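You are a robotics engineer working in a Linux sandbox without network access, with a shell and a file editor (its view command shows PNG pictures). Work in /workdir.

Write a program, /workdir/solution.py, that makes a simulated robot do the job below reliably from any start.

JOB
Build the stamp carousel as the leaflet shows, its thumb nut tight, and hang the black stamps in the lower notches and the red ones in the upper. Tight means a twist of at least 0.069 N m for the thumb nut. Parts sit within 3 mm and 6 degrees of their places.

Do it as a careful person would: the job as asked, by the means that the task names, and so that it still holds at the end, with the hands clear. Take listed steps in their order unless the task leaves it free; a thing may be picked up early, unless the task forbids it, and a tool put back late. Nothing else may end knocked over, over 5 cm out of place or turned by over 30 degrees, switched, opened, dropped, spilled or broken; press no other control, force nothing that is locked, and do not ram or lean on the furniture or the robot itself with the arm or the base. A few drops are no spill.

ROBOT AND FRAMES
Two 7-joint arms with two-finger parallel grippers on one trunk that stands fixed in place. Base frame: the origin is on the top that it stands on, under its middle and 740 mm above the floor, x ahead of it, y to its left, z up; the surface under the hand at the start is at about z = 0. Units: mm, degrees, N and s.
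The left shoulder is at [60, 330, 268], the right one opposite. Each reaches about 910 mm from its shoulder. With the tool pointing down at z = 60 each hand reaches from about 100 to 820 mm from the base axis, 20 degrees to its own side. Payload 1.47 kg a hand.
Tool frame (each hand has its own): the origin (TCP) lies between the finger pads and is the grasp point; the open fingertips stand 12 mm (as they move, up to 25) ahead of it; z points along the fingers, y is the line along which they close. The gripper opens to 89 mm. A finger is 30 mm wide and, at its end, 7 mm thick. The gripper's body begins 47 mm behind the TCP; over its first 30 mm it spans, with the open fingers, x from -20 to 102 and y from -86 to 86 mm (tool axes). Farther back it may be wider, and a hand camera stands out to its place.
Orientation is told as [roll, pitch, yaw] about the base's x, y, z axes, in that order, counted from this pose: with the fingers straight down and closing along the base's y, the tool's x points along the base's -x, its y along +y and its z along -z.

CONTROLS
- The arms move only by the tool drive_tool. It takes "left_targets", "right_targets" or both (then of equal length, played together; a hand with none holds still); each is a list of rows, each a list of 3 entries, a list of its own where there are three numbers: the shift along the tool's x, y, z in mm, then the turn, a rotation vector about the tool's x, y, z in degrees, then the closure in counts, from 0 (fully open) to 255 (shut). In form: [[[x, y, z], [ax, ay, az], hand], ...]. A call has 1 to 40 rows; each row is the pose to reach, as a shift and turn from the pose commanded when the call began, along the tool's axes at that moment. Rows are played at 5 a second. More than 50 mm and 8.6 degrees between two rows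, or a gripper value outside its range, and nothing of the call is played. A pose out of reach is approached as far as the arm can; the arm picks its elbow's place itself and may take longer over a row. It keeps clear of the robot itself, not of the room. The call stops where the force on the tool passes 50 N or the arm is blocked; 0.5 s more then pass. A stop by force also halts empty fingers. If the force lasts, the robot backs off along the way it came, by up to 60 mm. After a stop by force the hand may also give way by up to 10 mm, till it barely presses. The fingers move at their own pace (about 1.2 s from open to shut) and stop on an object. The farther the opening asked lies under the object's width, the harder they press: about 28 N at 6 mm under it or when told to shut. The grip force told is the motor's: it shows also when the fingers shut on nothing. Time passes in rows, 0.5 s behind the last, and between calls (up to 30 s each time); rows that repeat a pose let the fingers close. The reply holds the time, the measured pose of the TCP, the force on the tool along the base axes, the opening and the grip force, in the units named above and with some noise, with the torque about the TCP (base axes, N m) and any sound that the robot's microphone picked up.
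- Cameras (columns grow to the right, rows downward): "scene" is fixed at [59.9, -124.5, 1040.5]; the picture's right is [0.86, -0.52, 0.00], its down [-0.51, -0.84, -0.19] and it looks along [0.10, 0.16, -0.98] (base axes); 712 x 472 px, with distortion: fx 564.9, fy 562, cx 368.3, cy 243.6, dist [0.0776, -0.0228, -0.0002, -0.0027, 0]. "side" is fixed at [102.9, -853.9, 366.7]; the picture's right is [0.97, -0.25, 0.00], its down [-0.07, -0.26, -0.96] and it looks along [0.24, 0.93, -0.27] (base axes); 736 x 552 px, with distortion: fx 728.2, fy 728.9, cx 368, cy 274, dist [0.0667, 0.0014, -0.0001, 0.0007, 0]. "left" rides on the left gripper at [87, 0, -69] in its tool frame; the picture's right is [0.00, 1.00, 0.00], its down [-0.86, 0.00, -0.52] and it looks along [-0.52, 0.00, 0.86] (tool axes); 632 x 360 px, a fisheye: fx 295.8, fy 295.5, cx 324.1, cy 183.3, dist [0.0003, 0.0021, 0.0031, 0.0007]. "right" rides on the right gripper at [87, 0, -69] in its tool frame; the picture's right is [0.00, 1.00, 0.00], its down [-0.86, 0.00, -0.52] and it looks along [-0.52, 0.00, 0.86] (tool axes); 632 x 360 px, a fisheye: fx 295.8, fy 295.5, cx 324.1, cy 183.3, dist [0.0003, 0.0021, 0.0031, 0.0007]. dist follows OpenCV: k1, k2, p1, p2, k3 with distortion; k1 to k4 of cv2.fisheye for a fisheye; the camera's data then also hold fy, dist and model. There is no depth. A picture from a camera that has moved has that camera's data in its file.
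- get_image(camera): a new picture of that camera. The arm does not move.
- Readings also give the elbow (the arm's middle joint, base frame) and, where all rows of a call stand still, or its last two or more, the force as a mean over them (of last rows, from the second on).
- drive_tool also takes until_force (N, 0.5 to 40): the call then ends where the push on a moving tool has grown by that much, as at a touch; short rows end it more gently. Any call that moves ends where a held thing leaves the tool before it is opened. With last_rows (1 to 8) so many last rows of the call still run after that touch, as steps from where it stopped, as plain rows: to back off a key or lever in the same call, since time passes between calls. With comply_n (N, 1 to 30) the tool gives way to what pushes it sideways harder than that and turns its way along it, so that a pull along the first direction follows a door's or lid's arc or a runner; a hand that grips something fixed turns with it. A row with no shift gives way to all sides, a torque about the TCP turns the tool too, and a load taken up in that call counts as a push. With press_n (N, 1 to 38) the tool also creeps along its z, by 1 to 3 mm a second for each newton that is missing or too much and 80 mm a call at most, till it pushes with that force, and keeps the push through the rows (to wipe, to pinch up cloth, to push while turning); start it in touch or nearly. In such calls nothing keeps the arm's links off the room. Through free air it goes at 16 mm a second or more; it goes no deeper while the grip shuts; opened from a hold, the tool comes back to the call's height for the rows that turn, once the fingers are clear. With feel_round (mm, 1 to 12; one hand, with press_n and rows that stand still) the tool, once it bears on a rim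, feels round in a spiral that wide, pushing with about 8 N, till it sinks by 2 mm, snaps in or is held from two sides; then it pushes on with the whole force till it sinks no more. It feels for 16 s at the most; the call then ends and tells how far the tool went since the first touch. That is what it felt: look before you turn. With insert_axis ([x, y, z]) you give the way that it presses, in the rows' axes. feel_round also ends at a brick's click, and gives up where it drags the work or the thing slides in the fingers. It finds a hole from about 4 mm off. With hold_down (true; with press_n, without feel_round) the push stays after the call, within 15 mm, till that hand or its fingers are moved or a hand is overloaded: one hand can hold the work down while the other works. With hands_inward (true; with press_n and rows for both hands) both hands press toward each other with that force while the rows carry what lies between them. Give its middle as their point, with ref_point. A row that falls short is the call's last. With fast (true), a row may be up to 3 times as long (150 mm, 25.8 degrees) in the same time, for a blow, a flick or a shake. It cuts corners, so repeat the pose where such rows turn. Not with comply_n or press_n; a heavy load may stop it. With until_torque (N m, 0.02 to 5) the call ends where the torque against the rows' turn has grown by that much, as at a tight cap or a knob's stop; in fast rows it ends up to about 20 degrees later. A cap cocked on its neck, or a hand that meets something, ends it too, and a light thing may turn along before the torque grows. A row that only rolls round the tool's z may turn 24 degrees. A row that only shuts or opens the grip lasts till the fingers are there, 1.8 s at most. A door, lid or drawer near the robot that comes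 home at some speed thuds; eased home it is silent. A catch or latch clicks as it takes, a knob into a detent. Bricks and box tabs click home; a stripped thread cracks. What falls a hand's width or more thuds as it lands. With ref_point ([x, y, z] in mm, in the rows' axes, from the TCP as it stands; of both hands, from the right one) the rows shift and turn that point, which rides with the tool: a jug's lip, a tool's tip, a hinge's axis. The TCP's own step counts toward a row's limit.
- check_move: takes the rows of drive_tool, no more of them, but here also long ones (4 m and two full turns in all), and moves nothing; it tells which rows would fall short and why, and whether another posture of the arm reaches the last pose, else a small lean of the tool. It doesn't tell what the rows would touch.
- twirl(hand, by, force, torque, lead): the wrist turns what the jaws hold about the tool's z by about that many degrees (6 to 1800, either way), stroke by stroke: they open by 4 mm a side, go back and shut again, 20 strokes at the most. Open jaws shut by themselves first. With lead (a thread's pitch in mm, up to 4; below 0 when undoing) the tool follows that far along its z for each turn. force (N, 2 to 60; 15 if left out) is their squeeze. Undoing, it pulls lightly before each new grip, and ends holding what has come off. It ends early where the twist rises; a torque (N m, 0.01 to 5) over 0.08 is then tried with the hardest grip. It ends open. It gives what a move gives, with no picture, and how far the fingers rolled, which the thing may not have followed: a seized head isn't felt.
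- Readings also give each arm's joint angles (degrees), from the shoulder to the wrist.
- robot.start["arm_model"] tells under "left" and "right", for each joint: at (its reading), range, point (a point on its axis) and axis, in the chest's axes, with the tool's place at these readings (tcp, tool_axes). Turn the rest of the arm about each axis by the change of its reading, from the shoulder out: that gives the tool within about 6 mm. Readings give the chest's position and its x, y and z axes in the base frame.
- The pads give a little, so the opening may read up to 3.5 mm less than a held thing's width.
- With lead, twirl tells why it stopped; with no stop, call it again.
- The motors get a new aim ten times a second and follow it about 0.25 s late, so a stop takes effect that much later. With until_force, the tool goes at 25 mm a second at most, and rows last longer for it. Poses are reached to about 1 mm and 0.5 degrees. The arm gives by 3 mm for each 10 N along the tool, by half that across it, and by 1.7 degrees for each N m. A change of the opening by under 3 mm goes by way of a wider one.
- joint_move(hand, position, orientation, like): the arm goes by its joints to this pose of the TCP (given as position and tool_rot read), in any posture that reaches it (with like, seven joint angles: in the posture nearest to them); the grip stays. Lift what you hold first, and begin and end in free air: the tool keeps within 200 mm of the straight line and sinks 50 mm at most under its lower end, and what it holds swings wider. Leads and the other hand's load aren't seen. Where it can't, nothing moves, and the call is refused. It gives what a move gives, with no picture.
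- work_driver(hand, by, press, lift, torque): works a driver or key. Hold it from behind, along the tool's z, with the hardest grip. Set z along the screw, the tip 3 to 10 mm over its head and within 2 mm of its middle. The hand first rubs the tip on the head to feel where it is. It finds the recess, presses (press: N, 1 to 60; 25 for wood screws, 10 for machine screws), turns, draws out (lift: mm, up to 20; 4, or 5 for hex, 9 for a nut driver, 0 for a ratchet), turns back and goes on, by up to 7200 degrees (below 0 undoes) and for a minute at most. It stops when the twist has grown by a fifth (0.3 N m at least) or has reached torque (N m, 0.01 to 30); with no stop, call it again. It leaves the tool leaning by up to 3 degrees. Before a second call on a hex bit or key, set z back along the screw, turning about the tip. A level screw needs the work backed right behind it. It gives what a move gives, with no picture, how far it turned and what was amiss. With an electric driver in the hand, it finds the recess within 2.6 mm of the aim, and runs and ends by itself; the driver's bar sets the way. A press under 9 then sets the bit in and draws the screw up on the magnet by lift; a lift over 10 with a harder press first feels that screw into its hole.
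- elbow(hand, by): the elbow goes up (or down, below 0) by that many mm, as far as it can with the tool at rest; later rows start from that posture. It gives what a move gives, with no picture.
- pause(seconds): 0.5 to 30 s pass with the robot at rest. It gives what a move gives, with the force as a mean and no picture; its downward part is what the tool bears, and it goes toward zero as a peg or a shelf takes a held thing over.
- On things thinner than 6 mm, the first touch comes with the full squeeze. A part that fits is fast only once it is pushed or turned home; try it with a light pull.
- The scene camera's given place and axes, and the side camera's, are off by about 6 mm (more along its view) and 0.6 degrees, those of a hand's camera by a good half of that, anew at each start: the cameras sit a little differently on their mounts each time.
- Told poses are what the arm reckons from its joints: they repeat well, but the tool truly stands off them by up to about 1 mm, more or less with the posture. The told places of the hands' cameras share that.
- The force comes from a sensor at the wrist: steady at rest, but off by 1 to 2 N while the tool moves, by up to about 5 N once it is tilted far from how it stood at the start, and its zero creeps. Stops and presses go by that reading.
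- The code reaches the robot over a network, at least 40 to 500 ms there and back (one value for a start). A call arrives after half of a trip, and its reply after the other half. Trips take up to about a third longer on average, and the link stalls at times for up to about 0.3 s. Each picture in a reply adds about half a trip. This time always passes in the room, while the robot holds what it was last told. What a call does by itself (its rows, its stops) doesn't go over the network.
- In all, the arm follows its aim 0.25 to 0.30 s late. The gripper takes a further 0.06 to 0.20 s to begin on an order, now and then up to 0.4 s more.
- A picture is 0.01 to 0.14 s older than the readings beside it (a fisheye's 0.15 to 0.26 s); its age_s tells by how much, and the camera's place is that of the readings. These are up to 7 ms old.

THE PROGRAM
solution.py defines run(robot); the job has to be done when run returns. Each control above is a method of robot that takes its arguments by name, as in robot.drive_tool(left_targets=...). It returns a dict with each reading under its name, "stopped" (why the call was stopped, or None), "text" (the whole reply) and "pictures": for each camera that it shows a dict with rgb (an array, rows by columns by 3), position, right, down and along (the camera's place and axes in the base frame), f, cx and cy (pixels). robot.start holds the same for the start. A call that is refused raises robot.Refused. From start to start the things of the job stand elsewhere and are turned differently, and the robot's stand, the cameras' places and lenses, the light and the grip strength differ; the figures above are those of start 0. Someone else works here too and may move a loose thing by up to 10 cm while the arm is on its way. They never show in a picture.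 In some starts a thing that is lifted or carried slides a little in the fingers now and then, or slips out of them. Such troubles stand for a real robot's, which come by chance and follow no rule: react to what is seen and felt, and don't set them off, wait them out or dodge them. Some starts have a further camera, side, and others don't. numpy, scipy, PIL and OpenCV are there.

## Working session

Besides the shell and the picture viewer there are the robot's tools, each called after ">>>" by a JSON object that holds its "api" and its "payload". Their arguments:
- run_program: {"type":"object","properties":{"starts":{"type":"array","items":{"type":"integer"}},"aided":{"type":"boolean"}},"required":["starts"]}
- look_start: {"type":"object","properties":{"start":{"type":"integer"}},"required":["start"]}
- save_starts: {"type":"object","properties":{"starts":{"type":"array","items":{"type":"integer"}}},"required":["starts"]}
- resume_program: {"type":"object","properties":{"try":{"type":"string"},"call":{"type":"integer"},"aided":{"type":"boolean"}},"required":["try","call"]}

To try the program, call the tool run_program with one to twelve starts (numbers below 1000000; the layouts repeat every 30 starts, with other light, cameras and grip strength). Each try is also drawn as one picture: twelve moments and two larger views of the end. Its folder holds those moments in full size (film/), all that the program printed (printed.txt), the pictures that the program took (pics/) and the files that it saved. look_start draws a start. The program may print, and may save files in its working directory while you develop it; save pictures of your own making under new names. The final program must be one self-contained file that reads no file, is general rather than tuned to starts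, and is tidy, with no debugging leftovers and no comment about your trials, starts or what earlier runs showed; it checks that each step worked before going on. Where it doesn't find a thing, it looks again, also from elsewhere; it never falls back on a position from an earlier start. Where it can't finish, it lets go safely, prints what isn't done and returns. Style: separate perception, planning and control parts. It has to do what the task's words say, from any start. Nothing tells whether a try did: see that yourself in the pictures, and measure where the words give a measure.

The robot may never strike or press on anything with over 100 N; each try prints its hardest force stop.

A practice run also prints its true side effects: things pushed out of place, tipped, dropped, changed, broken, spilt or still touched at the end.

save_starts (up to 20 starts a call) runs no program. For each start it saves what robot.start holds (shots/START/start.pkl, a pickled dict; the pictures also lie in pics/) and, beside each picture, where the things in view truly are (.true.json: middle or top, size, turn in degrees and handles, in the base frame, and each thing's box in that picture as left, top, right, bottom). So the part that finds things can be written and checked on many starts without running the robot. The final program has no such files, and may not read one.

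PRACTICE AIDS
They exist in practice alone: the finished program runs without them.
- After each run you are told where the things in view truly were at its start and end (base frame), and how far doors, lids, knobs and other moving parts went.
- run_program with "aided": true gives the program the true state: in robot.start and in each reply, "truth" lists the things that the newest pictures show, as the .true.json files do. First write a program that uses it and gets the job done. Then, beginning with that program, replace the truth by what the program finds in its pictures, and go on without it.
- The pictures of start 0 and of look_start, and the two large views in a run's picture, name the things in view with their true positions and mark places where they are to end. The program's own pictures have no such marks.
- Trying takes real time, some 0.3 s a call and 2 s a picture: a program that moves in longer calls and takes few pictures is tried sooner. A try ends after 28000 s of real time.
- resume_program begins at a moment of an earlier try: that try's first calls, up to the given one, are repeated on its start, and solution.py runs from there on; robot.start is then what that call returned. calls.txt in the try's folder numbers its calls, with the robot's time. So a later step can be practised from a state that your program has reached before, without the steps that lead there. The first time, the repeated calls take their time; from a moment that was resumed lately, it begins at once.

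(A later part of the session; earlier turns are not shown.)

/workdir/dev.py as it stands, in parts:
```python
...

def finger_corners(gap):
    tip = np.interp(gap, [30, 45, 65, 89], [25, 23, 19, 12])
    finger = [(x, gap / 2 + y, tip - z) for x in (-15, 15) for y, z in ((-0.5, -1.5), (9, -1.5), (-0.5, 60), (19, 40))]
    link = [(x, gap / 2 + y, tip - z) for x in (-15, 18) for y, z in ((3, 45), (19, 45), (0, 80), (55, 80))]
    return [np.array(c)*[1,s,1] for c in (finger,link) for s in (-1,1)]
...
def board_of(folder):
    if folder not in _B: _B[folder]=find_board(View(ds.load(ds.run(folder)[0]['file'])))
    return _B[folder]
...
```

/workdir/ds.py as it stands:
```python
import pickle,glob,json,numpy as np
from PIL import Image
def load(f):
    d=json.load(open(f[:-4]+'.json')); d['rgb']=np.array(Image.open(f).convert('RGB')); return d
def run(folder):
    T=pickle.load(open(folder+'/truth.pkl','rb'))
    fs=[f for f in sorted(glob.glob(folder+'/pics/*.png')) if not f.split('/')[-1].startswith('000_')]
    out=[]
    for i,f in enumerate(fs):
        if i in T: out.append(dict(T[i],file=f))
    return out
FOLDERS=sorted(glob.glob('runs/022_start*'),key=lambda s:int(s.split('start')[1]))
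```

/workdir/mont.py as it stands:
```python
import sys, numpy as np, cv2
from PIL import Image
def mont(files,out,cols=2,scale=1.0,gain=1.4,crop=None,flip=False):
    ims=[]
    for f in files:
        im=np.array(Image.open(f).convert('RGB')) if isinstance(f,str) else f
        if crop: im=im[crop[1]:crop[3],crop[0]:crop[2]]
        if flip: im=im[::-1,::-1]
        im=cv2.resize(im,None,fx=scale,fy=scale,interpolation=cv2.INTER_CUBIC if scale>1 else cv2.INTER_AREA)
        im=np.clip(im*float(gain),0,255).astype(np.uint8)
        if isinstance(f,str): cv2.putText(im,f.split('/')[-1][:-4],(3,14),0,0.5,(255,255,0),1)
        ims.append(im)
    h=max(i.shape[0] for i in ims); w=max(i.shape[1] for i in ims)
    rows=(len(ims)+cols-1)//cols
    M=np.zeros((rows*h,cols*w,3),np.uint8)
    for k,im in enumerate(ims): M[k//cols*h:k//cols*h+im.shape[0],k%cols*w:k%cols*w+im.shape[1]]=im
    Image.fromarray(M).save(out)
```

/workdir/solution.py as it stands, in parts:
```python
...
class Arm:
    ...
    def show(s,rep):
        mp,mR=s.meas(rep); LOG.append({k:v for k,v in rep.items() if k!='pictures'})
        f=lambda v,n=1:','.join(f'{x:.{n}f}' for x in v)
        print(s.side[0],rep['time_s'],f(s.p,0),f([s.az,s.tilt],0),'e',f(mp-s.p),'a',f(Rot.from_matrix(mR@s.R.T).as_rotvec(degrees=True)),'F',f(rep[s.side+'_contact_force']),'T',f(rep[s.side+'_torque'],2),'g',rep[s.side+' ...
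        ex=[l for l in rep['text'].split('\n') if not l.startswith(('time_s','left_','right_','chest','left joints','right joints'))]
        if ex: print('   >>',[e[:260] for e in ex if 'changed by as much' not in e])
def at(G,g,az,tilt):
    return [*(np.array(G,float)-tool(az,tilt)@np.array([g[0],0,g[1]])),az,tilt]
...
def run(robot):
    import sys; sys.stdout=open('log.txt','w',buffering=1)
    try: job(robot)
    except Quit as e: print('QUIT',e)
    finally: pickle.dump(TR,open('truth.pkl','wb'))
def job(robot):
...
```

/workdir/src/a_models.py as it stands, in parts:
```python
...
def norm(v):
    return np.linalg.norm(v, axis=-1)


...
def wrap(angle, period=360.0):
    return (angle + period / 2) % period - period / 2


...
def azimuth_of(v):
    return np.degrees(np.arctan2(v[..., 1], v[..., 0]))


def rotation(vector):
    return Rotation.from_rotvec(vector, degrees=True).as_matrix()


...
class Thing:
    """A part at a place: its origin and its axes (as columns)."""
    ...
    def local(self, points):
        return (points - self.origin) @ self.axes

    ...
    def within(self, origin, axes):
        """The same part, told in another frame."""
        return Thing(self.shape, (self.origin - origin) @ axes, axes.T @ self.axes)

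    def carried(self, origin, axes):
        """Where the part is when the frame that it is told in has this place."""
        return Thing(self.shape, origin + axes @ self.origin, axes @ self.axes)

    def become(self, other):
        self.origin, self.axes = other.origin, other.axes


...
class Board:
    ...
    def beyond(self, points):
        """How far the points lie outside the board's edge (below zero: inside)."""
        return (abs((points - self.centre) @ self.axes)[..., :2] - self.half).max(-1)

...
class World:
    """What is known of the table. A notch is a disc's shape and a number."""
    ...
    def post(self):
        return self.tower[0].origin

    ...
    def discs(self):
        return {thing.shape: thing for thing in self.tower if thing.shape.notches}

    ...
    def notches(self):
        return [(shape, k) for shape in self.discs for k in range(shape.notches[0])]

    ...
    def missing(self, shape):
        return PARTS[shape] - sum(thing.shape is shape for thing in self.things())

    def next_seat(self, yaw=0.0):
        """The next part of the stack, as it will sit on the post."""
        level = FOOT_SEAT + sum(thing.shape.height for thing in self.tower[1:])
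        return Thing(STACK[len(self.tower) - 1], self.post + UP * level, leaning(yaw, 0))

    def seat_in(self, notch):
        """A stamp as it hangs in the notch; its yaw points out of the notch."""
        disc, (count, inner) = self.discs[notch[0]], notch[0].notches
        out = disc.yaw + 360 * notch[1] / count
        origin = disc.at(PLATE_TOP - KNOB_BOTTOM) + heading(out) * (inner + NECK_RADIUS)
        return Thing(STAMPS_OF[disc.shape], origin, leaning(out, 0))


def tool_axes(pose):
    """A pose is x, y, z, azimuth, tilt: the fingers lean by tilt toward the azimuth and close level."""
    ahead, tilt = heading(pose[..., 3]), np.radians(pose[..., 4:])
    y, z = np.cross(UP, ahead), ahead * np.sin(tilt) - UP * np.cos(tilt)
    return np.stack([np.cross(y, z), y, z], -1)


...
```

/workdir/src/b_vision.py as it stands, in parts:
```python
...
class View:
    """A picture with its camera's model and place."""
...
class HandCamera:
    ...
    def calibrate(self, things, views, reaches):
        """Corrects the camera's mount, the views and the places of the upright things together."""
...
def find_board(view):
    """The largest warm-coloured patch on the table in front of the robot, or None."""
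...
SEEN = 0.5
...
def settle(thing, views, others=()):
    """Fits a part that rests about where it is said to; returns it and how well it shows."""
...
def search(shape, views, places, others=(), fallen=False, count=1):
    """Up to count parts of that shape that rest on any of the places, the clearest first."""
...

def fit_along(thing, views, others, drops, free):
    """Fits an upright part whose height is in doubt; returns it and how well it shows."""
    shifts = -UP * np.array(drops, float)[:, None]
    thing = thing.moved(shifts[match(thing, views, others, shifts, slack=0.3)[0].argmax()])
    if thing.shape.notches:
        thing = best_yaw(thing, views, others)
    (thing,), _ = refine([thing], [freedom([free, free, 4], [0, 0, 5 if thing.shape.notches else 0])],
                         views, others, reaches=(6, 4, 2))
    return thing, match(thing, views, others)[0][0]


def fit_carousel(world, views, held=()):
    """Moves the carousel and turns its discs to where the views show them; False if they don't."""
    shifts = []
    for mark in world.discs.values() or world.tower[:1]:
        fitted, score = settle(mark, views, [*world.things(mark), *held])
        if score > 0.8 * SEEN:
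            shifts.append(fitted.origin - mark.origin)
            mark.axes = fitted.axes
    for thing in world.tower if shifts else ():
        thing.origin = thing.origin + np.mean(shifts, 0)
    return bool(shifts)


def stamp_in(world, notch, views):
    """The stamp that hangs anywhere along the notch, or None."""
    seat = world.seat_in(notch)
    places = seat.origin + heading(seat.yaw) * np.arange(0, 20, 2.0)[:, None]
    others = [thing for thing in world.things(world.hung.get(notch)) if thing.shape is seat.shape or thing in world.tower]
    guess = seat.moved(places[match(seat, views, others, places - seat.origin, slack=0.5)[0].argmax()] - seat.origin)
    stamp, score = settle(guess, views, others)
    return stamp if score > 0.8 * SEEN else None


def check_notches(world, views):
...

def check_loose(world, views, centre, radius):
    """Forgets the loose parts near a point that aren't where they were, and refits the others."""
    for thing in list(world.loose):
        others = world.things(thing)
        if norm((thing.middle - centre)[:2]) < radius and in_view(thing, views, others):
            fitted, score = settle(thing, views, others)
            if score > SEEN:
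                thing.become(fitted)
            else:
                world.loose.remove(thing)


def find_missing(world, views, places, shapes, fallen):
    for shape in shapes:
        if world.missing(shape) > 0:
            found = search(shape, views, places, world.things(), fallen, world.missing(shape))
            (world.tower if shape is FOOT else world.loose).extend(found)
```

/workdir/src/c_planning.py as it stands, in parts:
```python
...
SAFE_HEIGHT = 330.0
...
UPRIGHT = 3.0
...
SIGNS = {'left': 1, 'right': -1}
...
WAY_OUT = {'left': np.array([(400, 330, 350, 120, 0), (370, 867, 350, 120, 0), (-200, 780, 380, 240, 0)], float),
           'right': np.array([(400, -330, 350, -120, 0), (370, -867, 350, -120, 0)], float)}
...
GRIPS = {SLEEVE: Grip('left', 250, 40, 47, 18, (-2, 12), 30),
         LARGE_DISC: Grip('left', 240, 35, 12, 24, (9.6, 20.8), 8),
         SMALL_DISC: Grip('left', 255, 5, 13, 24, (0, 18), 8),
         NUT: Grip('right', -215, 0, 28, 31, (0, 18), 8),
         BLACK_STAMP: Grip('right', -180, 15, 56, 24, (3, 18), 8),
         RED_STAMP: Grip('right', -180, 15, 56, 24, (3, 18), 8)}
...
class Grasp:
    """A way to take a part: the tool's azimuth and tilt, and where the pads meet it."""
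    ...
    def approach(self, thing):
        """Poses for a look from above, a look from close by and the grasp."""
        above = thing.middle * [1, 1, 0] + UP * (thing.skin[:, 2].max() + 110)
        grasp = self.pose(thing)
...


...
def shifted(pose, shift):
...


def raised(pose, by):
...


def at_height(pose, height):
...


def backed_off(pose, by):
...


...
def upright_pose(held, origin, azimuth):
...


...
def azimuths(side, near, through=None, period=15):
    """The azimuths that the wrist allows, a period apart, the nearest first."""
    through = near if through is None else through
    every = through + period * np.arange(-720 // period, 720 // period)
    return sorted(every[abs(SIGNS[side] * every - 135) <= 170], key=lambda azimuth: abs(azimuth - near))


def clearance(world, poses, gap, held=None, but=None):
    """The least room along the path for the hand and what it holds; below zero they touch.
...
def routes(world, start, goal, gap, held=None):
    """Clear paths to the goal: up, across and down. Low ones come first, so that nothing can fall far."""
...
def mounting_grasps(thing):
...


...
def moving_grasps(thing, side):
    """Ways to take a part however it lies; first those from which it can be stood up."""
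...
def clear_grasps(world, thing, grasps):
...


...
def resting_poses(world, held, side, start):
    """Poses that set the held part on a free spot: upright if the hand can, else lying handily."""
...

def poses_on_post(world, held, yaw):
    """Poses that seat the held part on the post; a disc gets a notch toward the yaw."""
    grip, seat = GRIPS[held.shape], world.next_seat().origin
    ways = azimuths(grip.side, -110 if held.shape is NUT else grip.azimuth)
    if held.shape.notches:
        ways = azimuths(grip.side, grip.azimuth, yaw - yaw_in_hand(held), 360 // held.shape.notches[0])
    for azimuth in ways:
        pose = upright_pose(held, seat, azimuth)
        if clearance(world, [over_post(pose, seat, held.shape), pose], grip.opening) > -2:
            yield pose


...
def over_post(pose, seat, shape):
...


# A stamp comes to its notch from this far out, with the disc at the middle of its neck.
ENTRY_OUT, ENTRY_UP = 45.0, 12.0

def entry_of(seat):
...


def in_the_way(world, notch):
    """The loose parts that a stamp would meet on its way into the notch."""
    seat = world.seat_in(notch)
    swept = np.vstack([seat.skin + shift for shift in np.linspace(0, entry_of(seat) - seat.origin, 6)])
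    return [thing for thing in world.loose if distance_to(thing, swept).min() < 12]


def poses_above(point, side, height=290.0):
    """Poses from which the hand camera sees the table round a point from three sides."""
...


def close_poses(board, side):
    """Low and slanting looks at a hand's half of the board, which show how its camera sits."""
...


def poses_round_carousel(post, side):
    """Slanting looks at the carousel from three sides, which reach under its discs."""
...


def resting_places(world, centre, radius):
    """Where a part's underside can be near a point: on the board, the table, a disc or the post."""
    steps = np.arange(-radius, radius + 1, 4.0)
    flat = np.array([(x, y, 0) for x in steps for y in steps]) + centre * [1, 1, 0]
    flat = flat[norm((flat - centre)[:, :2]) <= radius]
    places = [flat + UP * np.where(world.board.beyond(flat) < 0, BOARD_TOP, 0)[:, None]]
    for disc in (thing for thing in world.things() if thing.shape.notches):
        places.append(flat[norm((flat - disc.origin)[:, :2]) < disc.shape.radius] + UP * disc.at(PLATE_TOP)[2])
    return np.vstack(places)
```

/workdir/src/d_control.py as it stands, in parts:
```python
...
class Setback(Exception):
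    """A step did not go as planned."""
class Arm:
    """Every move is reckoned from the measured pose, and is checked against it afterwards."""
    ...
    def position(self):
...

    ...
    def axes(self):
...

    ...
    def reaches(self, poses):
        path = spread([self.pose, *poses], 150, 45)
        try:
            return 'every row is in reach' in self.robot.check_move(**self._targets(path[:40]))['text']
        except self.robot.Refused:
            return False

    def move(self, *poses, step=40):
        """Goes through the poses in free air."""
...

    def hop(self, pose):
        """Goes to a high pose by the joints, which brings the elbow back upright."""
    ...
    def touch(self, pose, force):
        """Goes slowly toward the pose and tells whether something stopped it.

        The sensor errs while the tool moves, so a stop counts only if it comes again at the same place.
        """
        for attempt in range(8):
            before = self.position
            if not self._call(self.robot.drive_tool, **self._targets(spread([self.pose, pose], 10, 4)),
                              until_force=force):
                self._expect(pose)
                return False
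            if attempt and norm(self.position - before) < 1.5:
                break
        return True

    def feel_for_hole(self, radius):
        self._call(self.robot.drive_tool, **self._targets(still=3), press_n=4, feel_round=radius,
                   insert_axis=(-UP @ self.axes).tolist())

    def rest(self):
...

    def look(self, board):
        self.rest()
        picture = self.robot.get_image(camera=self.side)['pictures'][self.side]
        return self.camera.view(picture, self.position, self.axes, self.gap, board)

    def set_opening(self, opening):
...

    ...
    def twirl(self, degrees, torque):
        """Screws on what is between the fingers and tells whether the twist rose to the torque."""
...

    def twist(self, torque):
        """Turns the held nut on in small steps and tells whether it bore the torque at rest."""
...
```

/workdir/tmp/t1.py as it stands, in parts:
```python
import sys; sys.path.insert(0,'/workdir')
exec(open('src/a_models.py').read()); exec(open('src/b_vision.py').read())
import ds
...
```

```bash
cd /workdir && python3 - <<'E'
s=open('src/c_planning.py').read()
s=s.replace("- 135) <= 170]","- 135) <= 195]")
s=s.replace('''def in_the_way(world, notch):''','''def poses_at_notch(world, held, notch, near):
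    """Poses at the notch's entry and at its end, the hand facing the post as nearly as it can."""
    seat = world.seat_in(notch)
    for aside in (0, -15, 15, -30, 30):
        for azimuth in azimuths('right', near, seat.yaw + 180 + aside, 360):
            poses = [upright_pose(held, origin, azimuth) for origin in (entry_of(seat), seat.origin)]
            if clearance(world, poses, RELEASE_GAP) > 0:
                yield poses


def askew(world, notch):
    """Whether the stamp in the notch hangs short of its end."""
    seat = world.seat_in(notch)
    return seat.local(world.hung[notch].origin)[0] > 2.0


def in_the_way(world, notch):''')
s=s.replace("ENTRY_OUT, ENTRY_UP = 45.0, 12.0","ENTRY_OUT, ENTRY_UP, RELEASE_GAP = 45.0, 12.0, 40.0")
a=s.index("def resting_places")
s=s[:a]+'''def stations(board):
    """Points to look round for a lost part: along the board, then beside it."""
    return [board.place(along, across) for along, across in
            ((-220, 0), (0, 0), (220, 0), (-400, 0), (400, 0), *itertools.product((-260, 0, 260), (-170, 170)))]


def resting_places(world, centre, radius):
    """Where a part's underside can be near a point: on the board, the table, a disc or the post."""
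    steps = np.arange(-radius, radius + 1, 4.0)
    flat = np.array([(x, y, 0) for x in steps for y in steps if np.hypot(x, y) <= radius]) + centre * [1, 1, 0]
    outside = world.board.beyond(flat)
    places = [flat[outside < 12] + UP * BOARD_TOP, flat[outside > -12]]
    for disc in (thing for thing in world.things() if thing.shape.notches):
        places.append(flat[norm((flat - disc.origin)[:, :2]) < disc.shape.radius] + UP * disc.at(PLATE_TOP)[2])
    if 0 < len(world.tower) < len(STACK):
        places.append(world.post + UP * FOOT.bounds[1:, 2:])
    return np.vstack(places)
'''
open('src/c_planning.py','w').write(s)
s=open('src/b_vision.py').read()
s=s.replace('''    shifts = []
    for mark in''','''    seats, shifts = {notch: world.seat_in(notch) for notch in world.hung}, []
    for mark in''')
s=s.replace('''np.mean(shifts, 0)
    return bool(shifts)''','''np.mean(shifts, 0)
    for notch, old in seats.items():
        new = world.seat_in(notch)
        world.hung[notch].become(world.hung[notch].within(old.origin, old.axes).carried(new.origin, new.axes))
    return bool(shifts)


def part_on_post(world, views):
    """The next part of the stack if it shows in its seat, else None; the nut may be still on top of its thread."""
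    seat = world.next_seat()
    thing, score = fit_along(seat, views, world.things(), range(-15 if seat.shape is NUT else -1, 2), 0.3)
    if score > 0.8 * SEEN:
        return Thing(thing.shape, thing.origin if seat.shape is NUT else seat.origin, thing.axes)
    return None''')
open('src/b_vision.py','w').write(s)
E
cat > src/e_job.py <<'E'


# ======================================================================================
# The job
# ======================================================================================

TIGHT = 0.11   # N m: what the nut has to bear, well over the 0.069 that is asked for
MOST_STEPS, MOST_SETBACKS = 70, 16


class CannotFinish(Exception):
    """Trying again would not help."""


class Job:
    """Does the first step that is still open, and after a setback looks at the table anew."""

    def __init__(self, robot):
        self.robot, self.world, self.arm = robot, None, None
        self.arms = {side: Arm(robot, side) for side in SIGNS}
        self.unsurveyed, self.lost, self.pushed = ['right', 'left'], set(), []
        self.tight = self.inspected = False

    def run(self):
        setbacks, trouble = 0, None
        for _ in range(MOST_STEPS):
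            step = self.recover if trouble else self.next_step()
            if step is None:
                return
            try:
                step()
                trouble = None
            except Setback as setback:
                setbacks, trouble = setbacks + 1, setback
                print(f'Setback: {setback}.')
                if setbacks > MOST_SETBACKS:
                    break
        raise CannotFinish('too much went wrong')

    def next_step(self):
        if self.world is None:
            return self.begin
        if self.unsurveyed:
            return self.survey
        if len(self.world.tower) <= len(STACK):
            return self.stack
        if not self.tight:
            return self.tighten
        if self.notches_to_mend():
            return self.push_home
        if self.notches_to_fill():
            return self.hang
        return None if self.inspected else self.inspect

    def notches_to_fill(self):
        world = self.world
        return [notch for notch in world.notches if notch not in world.hung and (
            STAMPS_OF[notch[0]] not in self.lost or any(t.shape is STAMPS_OF[notch[0]] for t in world.loose))]

    def notches_to_mend(self):
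        return [notch for notch in self.world.hung if askew(self.world, notch) and self.pushed.count(notch) < 2]

    def not_done(self):
        world = self.world
        if world is None or not world.tower:
            return ['nothing is built']
        things = [f'the {shape.name} is not on the post' for shape in STACK[len(world.tower) - 1:]]
        things += [] if self.tight else ['the thumb nut is not tight']
        for stamp in STAMPS_OF.values():
            count = PARTS[stamp] - sum(t.shape is stamp and not askew(world, n) for n, t in world.hung.items())
            things += [f'{count} {stamp.name}(s) not hung'] if count else []
        return things

    # ---- Getting about

    def rise(self):
        if self.arm.position[2] < SAFE_HEIGHT - 5:
            self.arm.move(at_height(self.arm.pose, SAFE_HEIGHT))

    def follow(self, poses):
        for pose in poses:
            if not self.arm.hop(pose):
                raise Setback(f'the {self.arm.side} arm found no way')

    def park(self):
        self.rise()
        self.follow(WAY_OUT[self.arm.side])
        self.arm = None

    def use(self, side):
        """Brings that arm to the board, with the other one out of its way."""
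        if self.arm is not self.arms[side]:
            if self.arm is not None:
                self.park()
            self.arm = self.arms[side]
            self.follow(WAY_OUT[side][-2::-1])
        return self.arm

    def travel(self, goal, then=()):
        """Goes to the goal by a clear route from which the poses in then are in reach, if there is one."""
        arm = self.arm
        for route in itertools.islice(routes(self.world, arm.pose, goal, arm.gap, arm.held), 4):
            if arm.reaches([*route, *then]):
                arm.move(*route)
                return True
        return False

    # ---- Looking

    def look(self):
        return self.arm.look(self.world.board)

    def looks(self, poses):
        """Views from those of the poses that the hand can get to."""
        self.rise()
        self.arm.set_opening(89)
        views = []
        for pose in poses:
            if (views or self.arm.hop(at_height(pose, SAFE_HEIGHT))) and self.travel(pose):
                views.append(self.look())
        return views

    def begin(self):
        """Clears the view and finds the board: from above, else with a hand camera."""
        for side in ('right', 'left'):
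            self.arm = self.arms[side]
            self.park()
        board = find_board(View(self.robot.get_image(camera='scene')['pictures']['scene']))
        for x, azimuth in itertools.product((300, 450), (-180, -20)):
            if board is None and self.use('right').hop(np.array([x, 0, 450, azimuth, -10.0])):
                board = find_board(self.arm.look(None))
        if board is None:
            raise CannotFinish('the board is not to be seen')
        self.world = World(board)

    def survey(self):
        """Finds the parts on a hand's half of the board, and measures on them how its camera sits."""
        world, side = self.world, self.unsurveyed[0]
        camera, centre = self.use(side).camera, world.board.place(SIGNS[side] * 170)
        places = resting_places(World(world.board), centre, 230)
        views = self.looks(poses_above(centre, side))
        bold = [shape for shape in PARTS if shape not in (NUT, SLEEVE)]
        for view in views:
            seen = World(world.board)
            find_missing(seen, [view], places, bold, False)
            if seen.tower and seen.loose:
                break
        else:
            raise Setback('the parts are not to be seen')
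        camera.calibrate(seen.things(), views, (10, 6, 3, 2))
        find_missing(world, views, places, bold, False)
        views += self.looks(close_poses(world.board, side)) if world.tower else []
        near = [thing for thing in world.things() if norm(thing.origin - centre) < 230]
        camera.calibrate(near, views, (8, 5, 3, 2, 2))
        find_missing(world, views, places, PARTS, False)
        world.pegs += [Thing(PEG, thing.origin, thing.axes) for thing in world.loose if thing.shape is SLEEVE]
        if not world.tower:
            raise Setback('the foot is not to be seen')
        self.unsurveyed.pop(0)

    def measure_carousel(self):
        """Finds where the post stands now, from opposite sides; returns the views."""
        world, sign = self.world, SIGNS[self.arm.side]
        views = self.looks([np.r_[world.post[:2], 285, sign * azimuth, -5] for azimuth in (100, 250)])
        if not fit_carousel(world, views):
            mark = next(iter(world.discs.values()), world.tower[0])
            places = resting_places(World(world.board), world.post, 130) * [1, 1, 0] + UP * mark.origin[2]
            for found in search(mark.shape, views, places):
                for thing in world.carousel:
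                    thing.origin = thing.origin + (found.origin - mark.origin) * (thing is not mark)
                mark.become(found)
                return views
            raise Setback('the carousel is not to be seen')
        return views

    def take_stock(self, near):
        """Checks the parts round a point, and looks farther afield for those that are missing."""
        world, side = self.world, self.arm.side
        tours = [(centre, poses_above(centre, side)) for centre in [near, *stations(world.board)]]
        tours.insert(1, (world.post, poses_round_carousel(world.post, side)))
        for centre, poses in tours:
            views = self.looks(poses)
            if not views:
                continue
            check_loose(world, views, centre, 170)
            if norm((centre - world.post)[:2]) < 170:
                self.check_carousel(views)
            find_missing(world, views, resting_places(world, centre, 170), [s for s in PARTS if s is not FOOT], True)
            if centre is world.post and self.wants(SLEEVE) and self.sleeve_on_post():
                world.tower.append(world.next_seat())
            if not any(world.missing(shape) > 0 for shape in PARTS if shape not in self.lost):
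                return
        self.lost = {shape for shape in PARTS if world.missing(shape) > 0}

    def wants(self, shape):
        """Whether that shape comes next on the post and one of its kind is unaccounted for."""
        world = self.world
        return len(world.tower) <= len(STACK) and world.next_seat().shape is shape and world.missing(shape) > 0

    def check_carousel(self, views):
        world = self.world
        fit_carousel(world, views)
        if self.tight:
            check_notches(world, views)
        elif any(self.wants(shape) for shape in (LARGE_DISC, SMALL_DISC, NUT)):
            world.tower += filter(None, [part_on_post(world, views)])

    def sleeve_on_post(self):
        """A bright sleeve hardly shows on the bright post, so the fingers feel for it."""
        seat, arm = self.world.next_seat(), self.arm
        grasp = self.choose(seat, mounting_grasps(seat))
        if grasp is None:
            return False
        pose = grasp.pose(seat)
        if not self.travel(backed_off(pose, 60), [pose]) or arm.touch(pose, 5):
            raise Setback('the fingers could not get to the post')
        arm.set_opening(GRIPS[SLEEVE].width - 7)
        there = arm.grips(seat)
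        self.release(GRIPS[SLEEVE].opening)
        return there

    def confirm(self, thing, views):
        """Checks in the newest view that the part is still there, and refits it to all of them."""
        others = self.world.things(thing)
        fitted, score = settle(thing, views[-1:], others)
        if score < 0.8 * SEEN or norm(fitted.middle - thing.middle) > 6:
            raise Setback(f'the {thing.shape.name} is not where it was')
        thing.become(settle(fitted, views, others)[0])

    def sight_load(self):
        """Measures how far the held part has slid and turned; returns the view."""
        arm, view = self.arm, self.look()
        if arm.held.shape is not SLEEVE:
            load, score = fit_along(arm.load, [view], self.world.things(), range(-3, 14), 0.3)
            if score < 0.7 * SEEN:
                raise Setback(f'the {load.shape.name} does not sit right in the fingers')
            arm.held = load.within(arm.position, arm.axes)
        return view

    # ---- Taking and leaving

    def loose_part(self, shape):
        """The part of that shape to take next: an upright one, near the post."""
        world = self.world
        if not any(thing.shape is shape for thing in world.loose) and shape not in self.lost:
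            self.take_stock(self.arm.position)
            return None
        return min((thing for thing in world.loose if thing.shape is shape), default=None,
                   key=lambda thing: (thing.lean > UPRIGHT, norm(thing.origin - world.post)))

    def choose(self, thing, grasps):
        """Brings the open hand over the part, for the first grasp that is clear and in reach."""
        arm, near = self.arm, False
        self.rise()
        arm.set_opening(GRIPS[thing.shape].opening)
        for grasp in itertools.islice(clear_grasps(self.world, thing, grasps), 20):
            path = grasp.approach(thing)
            high = at_height(path[0], max(SAFE_HEIGHT, path[0][2]))
            near = near or arm.hop(high)
            if near and arm.reaches([high, *path]):
                arm.move(high)
                return grasp
        return None

    def pick(self, thing, grasps):
        """Takes and lifts the part, looking on the way down; False if no grasp will do."""
        arm, views = self.arm, []
        grasp = self.choose(thing, grasps)
        if grasp is None:
            return False
        for stage in range(3):
            pose = grasp.approach(thing)[stage]
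            if stage < 2:
                arm.move(pose)
            elif arm.touch(pose, 5) and norm(arm.position - pose[:3]) > 4:
                raise Setback(f'something is in the way of the {thing.shape.name}')
            if stage == 0 or thing.shape is not SLEEVE or thing.lean > UPRIGHT:
                views.append(self.look())
                self.confirm(thing, views)
        arm.touch(at_height(grasp.pose(thing), arm.position[2]), 5)
        arm.grasp(thing)
        self.world.loose.remove(thing)
        arm.move(raised(arm.pose, 30), step=15)
        return True

    def fetch(self, thing):
        """Takes the part as it is held for mounting; where that won't do, sets it up handily instead."""
        if self.pick(thing, mounting_grasps(thing)):
            return True
        self.rearrange(thing)
        return False

    def rearrange(self, thing):
        for side in sorted(SIGNS, key=lambda side: side != self.arm.side):
            self.use(side)
            if self.pick(thing, moving_grasps(thing, side)):
                return self.set_down()
        raise Setback(f'neither hand can take the {thing.shape.name}')

    def set_down(self):
        """Sets the held part on a free spot, and looks how it rests there."""
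        arm = self.arm
        for pose in itertools.islice(resting_poses(self.world, arm.held, arm.side, arm.pose), 30):
            if self.travel(raised(pose, 40), [pose]):
                break
        else:
            raise Setback(f'there is no place for the {arm.held.shape.name}')
        arm.touch(raised(pose, -10), 3)
        place = arm.load.middle
        self.release(GRIPS[arm.held.shape].opening)
        self.take_stock(place)

    def release(self, opening):
        self.arm.set_opening(opening)
        self.arm.move(backed_off(self.arm.pose, 55), step=20)

    def recover(self):
        if self.arm is None or self.world is None:
            return
        self.arm.rest()
        if self.arm.held is not None:
            return self.set_down()
        place = self.arm.position
        if place[2] < SAFE_HEIGHT - 50:
            self.release(max(self.arm.opening, self.arm.gap + 12, 45))
        if not self.unsurveyed:
            self.take_stock(place)

    # ---- Building

    def stack(self):
        """Puts the next part on the post."""
        world, shape = self.world, self.world.next_seat().shape
        arm = self.use(GRIPS[shape].side)
        thing = self.loose_part(shape)
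        if thing is None:
            if shape in self.lost:
                raise CannotFinish(f'the {shape.name} is not to be found')
            return
        self.measure_carousel()
        if not self.fetch(thing):
            return
        seat, yaw = world.next_seat().origin, notch_yaw(world)
        for pose in itertools.islice(poses_on_post(world, arm.held, yaw), 10):
            if self.travel(over_post(pose, seat, shape), [pose]):
                break
        else:
            raise Setback(f'there is no way to the post with the {shape.name}')
        self.sight_load()
        turn = wrap(yaw - arm.load.yaw, 360 / shape.notches[0]) if shape.notches else 0
        pose = upright_pose(arm.held, seat, arm.pose[3] + turn)
        arm.move(at_height(pose, arm.position[2]))
        self.lower_onto_post(pose, seat[2])
        self.release(GRIPS[shape].opening)
        thing = world.next_seat() if shape is SLEEVE else part_on_post(world, [self.look()])
        if thing is None:
            raise Setback(f'the {shape.name} does not show on the post')
        world.tower.append(thing)

    def lower_onto_post(self, pose, level):
        """Lowers the held part till it sits; where it catches on the post, feels for its bore."""
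        arm, shape, aim = self.arm, self.arm.held.shape, pose
        allowed = {SLEEVE: GRIPS[SLEEVE].sag + 5, NUT: 12}.get(shape, 4)
        for radius in (2.5, 2.5, 4, 4, None):
            if not arm.touch(raised(aim, -6), 4):
                raise Setback(f'the {shape.name} found nothing to sit on')
            self.sight_load()
            if arm.load.origin[2] - level < allowed:
                return
            if radius:
                caught = arm.position[2]
                arm.feel_for_hole(radius)
                sank = caught - arm.position[2] > 1.5
                aim = np.r_[arm.position[:2], pose[2:]] if sank else pose
                if not sank:
                    arm.move(raised(arm.pose, 3), at_height(pose, caught + 3), step=5)
        raise Setback(f'the {shape.name} does not go onto the post')

    def tighten(self):
        """Screws the nut down, tries its twist at rest and checks that it sits on the disc."""
        world, arm = self.world, self.use('right')
        nut, seat = world.tower[-1], world.tower[-2].at(SMALL_DISC.height)
        self.sight_nut(self.measure_carousel())
        grasp = self.choose(nut, (Grasp(azimuth, 0, GRIPS[NUT].pad) for azimuth in (-110, -80, -140)))
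        if grasp is None:
            raise Setback('the thumb nut is out of reach')
        arm.move(raised(grasp.pose(nut), 40))
        for _ in range(4):
            self.sight_nut([self.look()])
            if arm.touch(np.r_[grasp.pose(nut)[:3], arm.pose[3], 0], 5):
                raise Setback('something is in the way of the thumb nut')
            if arm.twirl(1440, TIGHT):
                self.sight_nut([self.look()])
                arm.grasp(nut)
                self.tight = arm.twist(TIGHT)
            arm.set_opening(GRIPS[NUT].opening)
            if self.tight:
                break
            arm.move(grasp.pose(nut))
        self.release(GRIPS[NUT].opening)
        self.sight_nut(self.measure_carousel())
        if not self.tight or nut.origin[2] - seat[2] > 2.5:
            self.tight = False
            raise Setback('the thumb nut is not home')

    def sight_nut(self, views):
        world = self.world
        nut = world.tower.pop()
        found = part_on_post(world, views)
        if found is None:
            raise Setback('the thumb nut does not show on the post')
        nut.origin = np.r_[world.post[:2], found.origin[2]]
        world.tower.append(nut)

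    # ---- Hanging

    def hang(self):
        """Hangs a stamp, the black ones first; what stands in front of the notch is taken or moved first."""
        world, arm = self.world, self.use('right')
        notch = min(self.notches_to_fill(), key=lambda n: (n[0] is SMALL_DISC, len(in_the_way(world, n))))
        shape, blocking = STAMPS_OF[notch[0]], in_the_way(world, notch)
        self.inspected = False
        if len(blocking) > 1 or blocking and blocking[0].shape is not shape:
            return self.rearrange(blocking[0])
        stamp = blocking[0] if blocking else self.loose_part(shape)
        if stamp is None or not self.fetch(stamp):
            return
        for entry, home in poses_at_notch(world, arm.held, notch, arm.pose[3]):
            if self.travel(entry, [home]):
                break
        else:
            raise Setback('there is no way to the notch')
        fit_carousel(world, [self.sight_load()], [arm.load])
        arm.move(upright_pose(arm.held, entry_of(world.seat_in(notch)), arm.pose[3]))
        self.slide_home(notch)

    def slide_home(self, notch):
        """Slides the held stamp to the notch's end, lowers its knob onto the disc and checks it there."""
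        world, arm = self.world, self.arm
        seat, start = world.seat_in(notch), arm.pose
        home = at_height(upright_pose(arm.held, seat.origin, start[3]), start[2])
        for aside in (0, 1.2, -1.2):
            aim = shifted(home, seat.axes[:, 1] * aside)
            if not arm.touch(aim, 2.5) or seat.local(arm.load.origin)[0] < 1.5:
                break
            arm.move(shifted(arm.pose, seat.axes[:, 0] * 2))
        if seat.local(arm.load.origin)[0] > 6 or not arm.touch(raised(arm.pose, -ENTRY_UP - 4), 2.5):
            entry = upright_pose(arm.held, entry_of(seat), start[3])
            arm.move(at_height(arm.pose, entry[2]), entry, step=5)
            raise Setback(f'the {seat.shape.name} does not go into its notch')
        world.hung[notch] = arm.load
        self.release(RELEASE_GAP)
        stamp = stamp_in(world, notch, [self.look()])
        if stamp is None:
            raise Setback(f'the {seat.shape.name} does not show in its notch')
        world.hung[notch] = stamp

    def push_home(self):
        """Takes a stamp that hangs short of its notch's end, and slides it in."""
        world, arm, notch = self.world, self.use('right'), self.notches_to_mend()[0]
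        stamp, grip = world.hung[notch], GRIPS[world.hung[notch].shape]
        self.pushed.append(notch)
        self.inspected = False
        facing = azimuths('right', -135, world.seat_in(notch).yaw + 180, 360)
        grasp = self.choose(stamp, (Grasp(azimuth, grip.tilt, grip.pad) for azimuth in facing))
        if grasp is None:
            return
        arm.move(grasp.approach(stamp)[1])
        self.confirm(stamp, [self.look()])
        if arm.touch(grasp.pose(stamp), 5):
            raise Setback(f'something is in the way of the {stamp.shape.name}')
        arm.grasp(world.hung.pop(notch))
        arm.move(raised(arm.pose, 4))
        self.slide_home(notch)

    def inspect(self):
        """Looks at the finished carousel from three sides."""
        self.use('right')
        self.check_carousel(self.looks(poses_round_carousel(self.world.post, 'right')))
        self.inspected = True

    def leave(self):
        """Lets go of what is still held, as low as it can, and takes the hand away."""
        try:
            if self.arm is not None and self.arm.held is not None:
                self.arm.touch(at_height(self.arm.pose, BOARD_TOP), 3)
                self.release(GRIPS[self.arm.held.shape].opening)
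            if self.arm is not None:
                self.park()
        except Setback as setback:
            print(f'Setback: {setback}.')


def run(robot):
    job = Job(robot)
    try:
        job.run()
    except CannotFinish as reason:
        print(f'Stopping: {reason}.')
    job.leave()
    left = job.not_done()
    print('Not done: ' + '; '.join(left) + '.' if left else 'The carousel is built and all ten stamps hang.')
E
python3 - <<'E'
s=open('/workdir/src/c_planning.py').read()
s=s.replace('''def poses_on_post(''','''def notch_yaw(world):
    """Where a notch of each disc is to point: along the board, and above one of the lower disc's."""
    along = azimuth_of(world.board.axes[:, 0])
    return along + sum(wrap(disc.yaw - along, 360 / disc.shape.notches[0]) for disc in world.discs.values())


def poses_on_post(''')
open('/workdir/src/c_planning.py','w').write(s)
s=open('/workdir/src/d_control.py').read()
s=s.replace('_grips','grips')
open('/workdir/src/d_control.py','w').write(s)
E
cat > devwrap.py <<'E'


# ---------------- dev wrapper (not part of the final program)
import sys as _sys, pickle as _pickle, time as _time, traceback as _tb
_SH={'foot':FOOT,'sleeve':SLEEVE,'large':LARGE_DISC,'small':SMALL_DISC,'nut':NUT,'black':BLACK_STAMP,'red':RED_STAMP}
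def _f(v,n=1): return ','.join(f'{x:.{n}f}' for x in np.ravel(v))
def _tag():
    return '>'.join(fr.name for fr in _tb.extract_stack() if fr.name in Job.__dict__ and fr.name not in('run','look','<lambda>'))
def _pack(t): return None if t is None else (t.shape.name,t.origin.copy(),t.axes.copy())
def _snap(job):
    w=job.world
    if w is None: return None
    return dict(board=(w.board.centre,w.board.axes,w.board.half),loose=[_pack(t) for t in w.loose],tower=[_pack(t) for t in w.tower],
                hung={(n[0].name,n[1]):_pack(t) for n,t in w.hung.items()},pegs=[_pack(t) for t in w.pegs],tight=job.tight,
                arms={s:dict(eye=a.camera.eye,axes=a.camera.axes,white=a.camera.board_colour,held=_pack(a.held),opening=a.opening,
                             reply={k:v for k,v in a.reply.items() if k.startswith(s)}) for s,a in job.arms.items()})
class _Proxy:
    def __init__(s,robot):
        s.r=robot; s.start=robot.start; s.Refused=robot.Refused; s.job=None; s.T={}; s.n=0; s.truth=None; s.t=0
    def __getattr__(s,name):
        def call(**kw):
            s.n+=1
            if FAULT: kw=FAULT(s,name,kw) or kw
            try: r=getattr(s.r,name)(**kw)
            except s.Refused as e: print(s.n,name,'REFUSED',str(e)[:200]); raise
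            if name=='get_image':
                s.truth=r.get('truth'); s.T[len(s.T)]=dict(n=s.n,tag=_tag(),cam=kw['camera'],truth=s.truth,state=_snap(s.job)); print(s.n,'IMAGE',len(s.T)-1,_tag())
            elif name=='check_move':
                if 'every row is in reach' not in r['text']: print(s.n,'check NO',r['text'][:200].replace('\n',' '))
            elif name!='pause':
                side=kw.get('hand') or ('left' if 'left_targets' in kw else 'right'); a=s.job.arms[side]; old=a.reply; a.reply=r; s.t=r['time_s']
                ex=[l[:150] for l in r['text'].split('\n') if not l.startswith(('time_s','left_','right_','chest','left joints','right joints')) and 'changed by as much' not in l]
                print(s.n,r['time_s'],side[0],name[:5],*[f'{k}={v}' for k,v in kw.items() if k in('until_force','feel_round','by')],_f(a.pose),'F',_f(r[side+'_contact_force']),'Tz',r[side+'_torque'][2],'g',a.gap,'q',_f(r[side+'_joint angles'],0),'STOP' if r['stopped'] else '',*ex); a.reply=old
            return r
        return call
def _err(P,t):
    c=[x for x in P.truth or [] if [k for k in _SH if k in x['name']] and _SH[[k for k in _SH if k in x['name']][0]] is t.shape]
    if not c: return f'{t.shape.name[:5]}@{_f(t.middle)} l{t.lean:.0f}'
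    x=min(c,key=lambda x:norm(x['centre']-t.middle)); e=t.middle-x['centre']
    return f"{t.shape.name[:5]} e={_f(e)}"+(f" y{wrap(t.yaw-x['yaw'],360/t.shape.notches[0]):.1f}" if t.shape.notches else '')+(f" l{t.lean:.0f}/{x['tilt']}" if max(t.lean,x['tilt'])>2 else '')
def _after(P,name,what):
    fn=getattr(Job,name)
    def g(self,*a,**k):
        r=fn(self,*a,**k); print('  #',name,' | '.join(_err(P,t) for t in what(self,*a) if t is not None)); return r
    setattr(Job,name,g)
_run=run
def run(robot):
    out=_sys.stdout; _sys.stdout=open('log.txt','w',buffering=1); P=_Proxy(robot); t0=_time.time(); c0=_time.process_time()
    init=Job.__init__
    def _init(self,r): P.job=self; init(self,r)
    Job.__init__=_init
    for n,w in (('survey',lambda j:j.world.things()),('take_stock',lambda j,*a:j.world.loose),('measure_carousel',lambda j:[j.world.tower[0],*j.world.discs.values()]),('confirm',lambda j,t,v:[t]),
                ('sight_load',lambda j:[j.arm.load]),('sight_nut',lambda j,v:j.world.tower[-1:]),('slide_home',lambda j,n:[j.world.hung[n],j.world.seat_in(n)]),('inspect',lambda j:j.world.carousel)): _after(P,n,w)
    for n in ('settle','fit_along'):
        def mk(fn,n):
            def g(*a,**k):
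                t,sc=fn(*a,**k); who=_sys._getframe(1).f_code.co_name
                if who!='search' and (who!='check_loose' or sc<.6): print('   score',who,t.shape.name[:5],f'{sc:.2f}')
                return t,sc
            return g
        globals()[n]=mk(globals()[n],n)
    try: _run(P)
    except Exception: _tb.print_exc(file=_sys.stdout)
    finally:
        _pickle.dump(P.T,open('truth.pkl','wb')); _sys.stdout.close(); _sys.stdout=out
        L=open('log.txt').read().split('\n'); print(f'sim {P.t} real {_time.time()-t0:.0f} cpu {_time.process_time()-c0:.0f} calls {P.n}; setbacks:',[l[9:45] for l in L if l.startswith('Setback')][:6],L[-2][:200])
FAULT=None
E
cat > build.py <<'E'
import sys,glob
s=''.join(open(f).read() for f in sorted(glob.glob('/workdir/src/[a-e]_*.py')))
if len(sys.argv)>1:
    s+=open('/workdir/devwrap.py').read()
    for f in sys.argv[2:]: s+='\n'+open(f).read()
open('/workdir/solution.py','w').write(s); compile(s,'solution.py','exec'); print(len(s.split('\n')),'lines')
E
python3 build.py dev
```

```text
1782 lines
```

```bash
cd /workdir && cat > tmp/t21.py <<'E'
import sys; sys.path.insert(0,"."); from dev import *
f='runs/022_start1'; r=ds.run(f); T=things(r[0]['truth']); b=board_of(f)
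w=World(b,[t for t in T if t.shape is not FOOT],[t for t in T if t.shape is FOOT]); w.pegs=[Thing(PEG,t.origin,t.axes) for t in T if t.shape is SLEEVE]
for t in w.loose:
    if t.shape.notches: t.axes=rotation(UP*180)@t.axes
print(w.post, b.centre, azimuth_of(b.axes[:,0]))
for s in SIGNS:
    print(s,[round(clearance(w,[p],89),1) for p in close_poses(b,s)+poses_above(b.place(SIGNS[s]*170),s)])
def take(th):
    t0=time.time(); G=list(clear_grasps(w,th,mounting_grasps(th))); g=G[0]; p=g.pose(th); w.loose.remove(th)
    print(th.shape.name,th.origin-w.post,'grasps',[int(x.azimuth) for x in G][:8],len(G),f'{time.time()-t0:.1f}s')
    return th.within(p[:3],tool_axes(p)),raised(p,30)
for sh in STACK:
    th=min((t for t in w.loose if t.shape is sh),key=lambda t:norm(t.origin-w.post)); held,p=take(th); seat=w.next_seat()
    P=list(poses_on_post(w,held,notch_yaw(w))); q=P[0]; t0=time.time(); R=next(routes(w,p,over_post(q,seat.origin,sh),GRIPS[sh].width,held))
    print('   post',[int(x[3]) for x in P][:8],q,'clear',round(clearance(w,[raised(q,100),q],GRIPS[sh].opening),1),'route',len(R),R[0][2].round(),f'{time.time()-t0:.1f}s')
    w.tower.append(held.carried(q[:3],tool_axes(q)))
while len(w.hung)<10:
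    n=min([n for n in w.notches if n not in w.hung],key=lambda n:(n[0] is SMALL_DISC,len(in_the_way(w,n)))); sh=STAMPS_OF[n[0]]; B=in_the_way(w,n)
    if B and B[0].shape is not sh:
        th=B[0]; g=next(clear_grasps(w,th,moving_grasps(th,'right'))); p=g.pose(th); w.loose.remove(th); held=th.within(p[:3],tool_axes(p))
        q=next(resting_poses(w,held,'right',p)); R=next(routes(w,raised(p,30),raised(q,40),24,held)); th=held.carried(q[:3],tool_axes(q)); w.loose.append(th); print('aside',g,q,th.origin,len(R),R[0][2]); continue
    th=B[0] if B else min((t for t in w.loose if t.shape is sh),key=lambda t:norm(t.origin-w.post)); held,p=take(th)
    P=list(poses_at_notch(w,held,n,p[3])); t0=time.time(); R=next(routes(w,p,P[0][0],24,held))
    print('   notch',n[1],round(w.seat_in(n).yaw),[int(x[0][3]) for x in P],'clear',round(clearance(w,P[0],40),1),'route',len(R),R[0][2].round(),f'{time.time()-t0:.1f}s'); w.hung[n]=w.seat_in(n)
print([round(clearance(w,[p],89),1) for p in poses_round_carousel(w.post,'right')])
E
sed -i 's/^def finger_corners(gap):/def finger_corners_old(gap):/' dev.py && echo "finger_corners=finger_hulls" >> dev.py && OMP_NUM_THREADS=1 python3 tmp/t21.py
```

```text
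[298. -14.   8.] [310.2  -13.35   8.  ] 88.66777801513672
left [np.float64(93.7), np.float64(115.0), np.float64(94.6), np.float64(230.1), np.float64(214.6), np.float64(230.0)]
right [np.float64(94.2), np.float64(115.0), np.float64(92.5), np.float64(237.9), np.float64(221.7), np.float64(237.8)]
sleeve [ 91. 104.   0.] grasps [250, 235, 265, 220, 280, 295, 310, 325] 17 0.1s
   post [250, 235, 265, 220, 280, 205, 295, 190] [301.16  -5.31  80.91 250.    40.  ] clear 9.3 route 5 306.0 0.0s
large disc [ 38. 245.   0.] grasps [240, 225, 255, 210, 270, 195, 285, 180] 23 0.1s
   post [239, 299, 179, 119, 59, 0] [300.05 -10.49 125.54 239.67  35.  ] clear 5.5 route 5 264.0 0.0s
sleeve [-91. 307.   0.] grasps [220, 205, 190, 175, 160, 145, 130, 115] 11 0.0s
   post [250, 235, 265, 220, 280, 205, 295, 190] [301.16  -5.31 163.91 250.    40.  ] clear 14.5 route 5 306.0 0.0s
small disc [-69. 131.   0.] grasps [255, 240, 270, 285, 300, 315, 330, 165] 13 0.1s
   post [254, 164, 74, -15] [298.41 -12.49 204.93 254.67   5.  ] clear 15.0 route 5 260.0 0.0s
thumb nut [-92. 237.   0.] grasps [-215, -230, -200, -245, -185, -260, -170, -275] 26 0.1s
   post [-110, -125, -95, -140, -80, -155, -65, -170] [ 298.  -14.  238. -110.   -0.] clear 24.6 route 5 276.0 0.0s
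black stamp [  73. -126.    0.] grasps [-180, -195, -165, -210, -150, -225, -135, -240] 24 0.1s
   notch 0 89 [-91, -106, -76, -121, -61] clear 2.9 route 12 135.0 0.0s
black stamp [ -77. -124.    0.] grasps [-180, -195, -165, -210, -150, -225, -240, -255] 24 0.1s
   notch 1 149 [-31, -46, -16, -61, -1] clear 2.9 route 10 165.0 0.1s
black stamp [  -3. -185.    0.] grasps [-180, -195, -165, -210, -150, -225, -135, -240] 27 0.1s
   notch 2 -151 [28, 13, -316, 43, -1, -301, 58] clear 2.9 route 9 135.0 0.1s
black stamp [  71. -246.    0.] grasps [-180, -195, -165, -210, -150, -225, -135, -240] 27 0.0s
   notch 4 -31 [-211, -226, -196, -241, -181] clear 2.9 route 5 135.0 0.0s
black stamp [ -79. -244.    0.] grasps [-180, -195, -165, -210, -150, -225, -135, -240] 27 0.1s
   notch 5 29 [-151, -166, -136, -181, -121] clear 2.9 route 12 165.0 0.1s
aside Grasp(azimuth=np.int64(-220), tilt=np.float64(15.0), pad=(np.float64(4.114285714285714), np.float64(16.528780367382165))) [ 382.73 -187.25   81.03 -220.     15.  ] [ 382.5  -187.06    8.  ] 5 121.03043133376451
black stamp [  -5. -305.    0.] grasps [-180, -195, -165, -210, -150, -225, -135, -240] 27 0.1s
   notch 3 -91 [-271, -286, -256, -301, 58, -241] clear 2.9 route 5 165.0 0.0s
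red stamp [  84.5  -173.06    0.  ] grasps [-180, -195, -165, -210, -150, -225, -135, -240] 27 0.1s
   notch 0 89 [-91, -106, -76, -121, -61] clear 2.9 route 13 218.0 0.0s
red stamp [ -78. -184.    0.] grasps [-180, -195, -165, -210, -150, -225, -135, -240] 27 0.1s
   notch 1 179 [-1, -16, 13, -31, 28] clear 2.9 route 5 218.0 0.0s
red stamp [  -4. -245.    0.] grasps [-180, -195, -165, -210, -150, -225, -135, -240] 27 0.1s
   notch 2 -91 [-271, -286, -256, -301, 58, -241] clear 2.9 route 5 218.0 0.0s
red stamp [ -80. -304.    0.] grasps [-180, -195, -165, -210, -150, -225, -135, -240] 27 0.1s
   notch 3 -1 [-181, -196, -166, -211, -151] clear 2.9 route 5 218.0 0.0s
[np.float64(117.6), np.float64(40.0), np.float64(117.6)]
```

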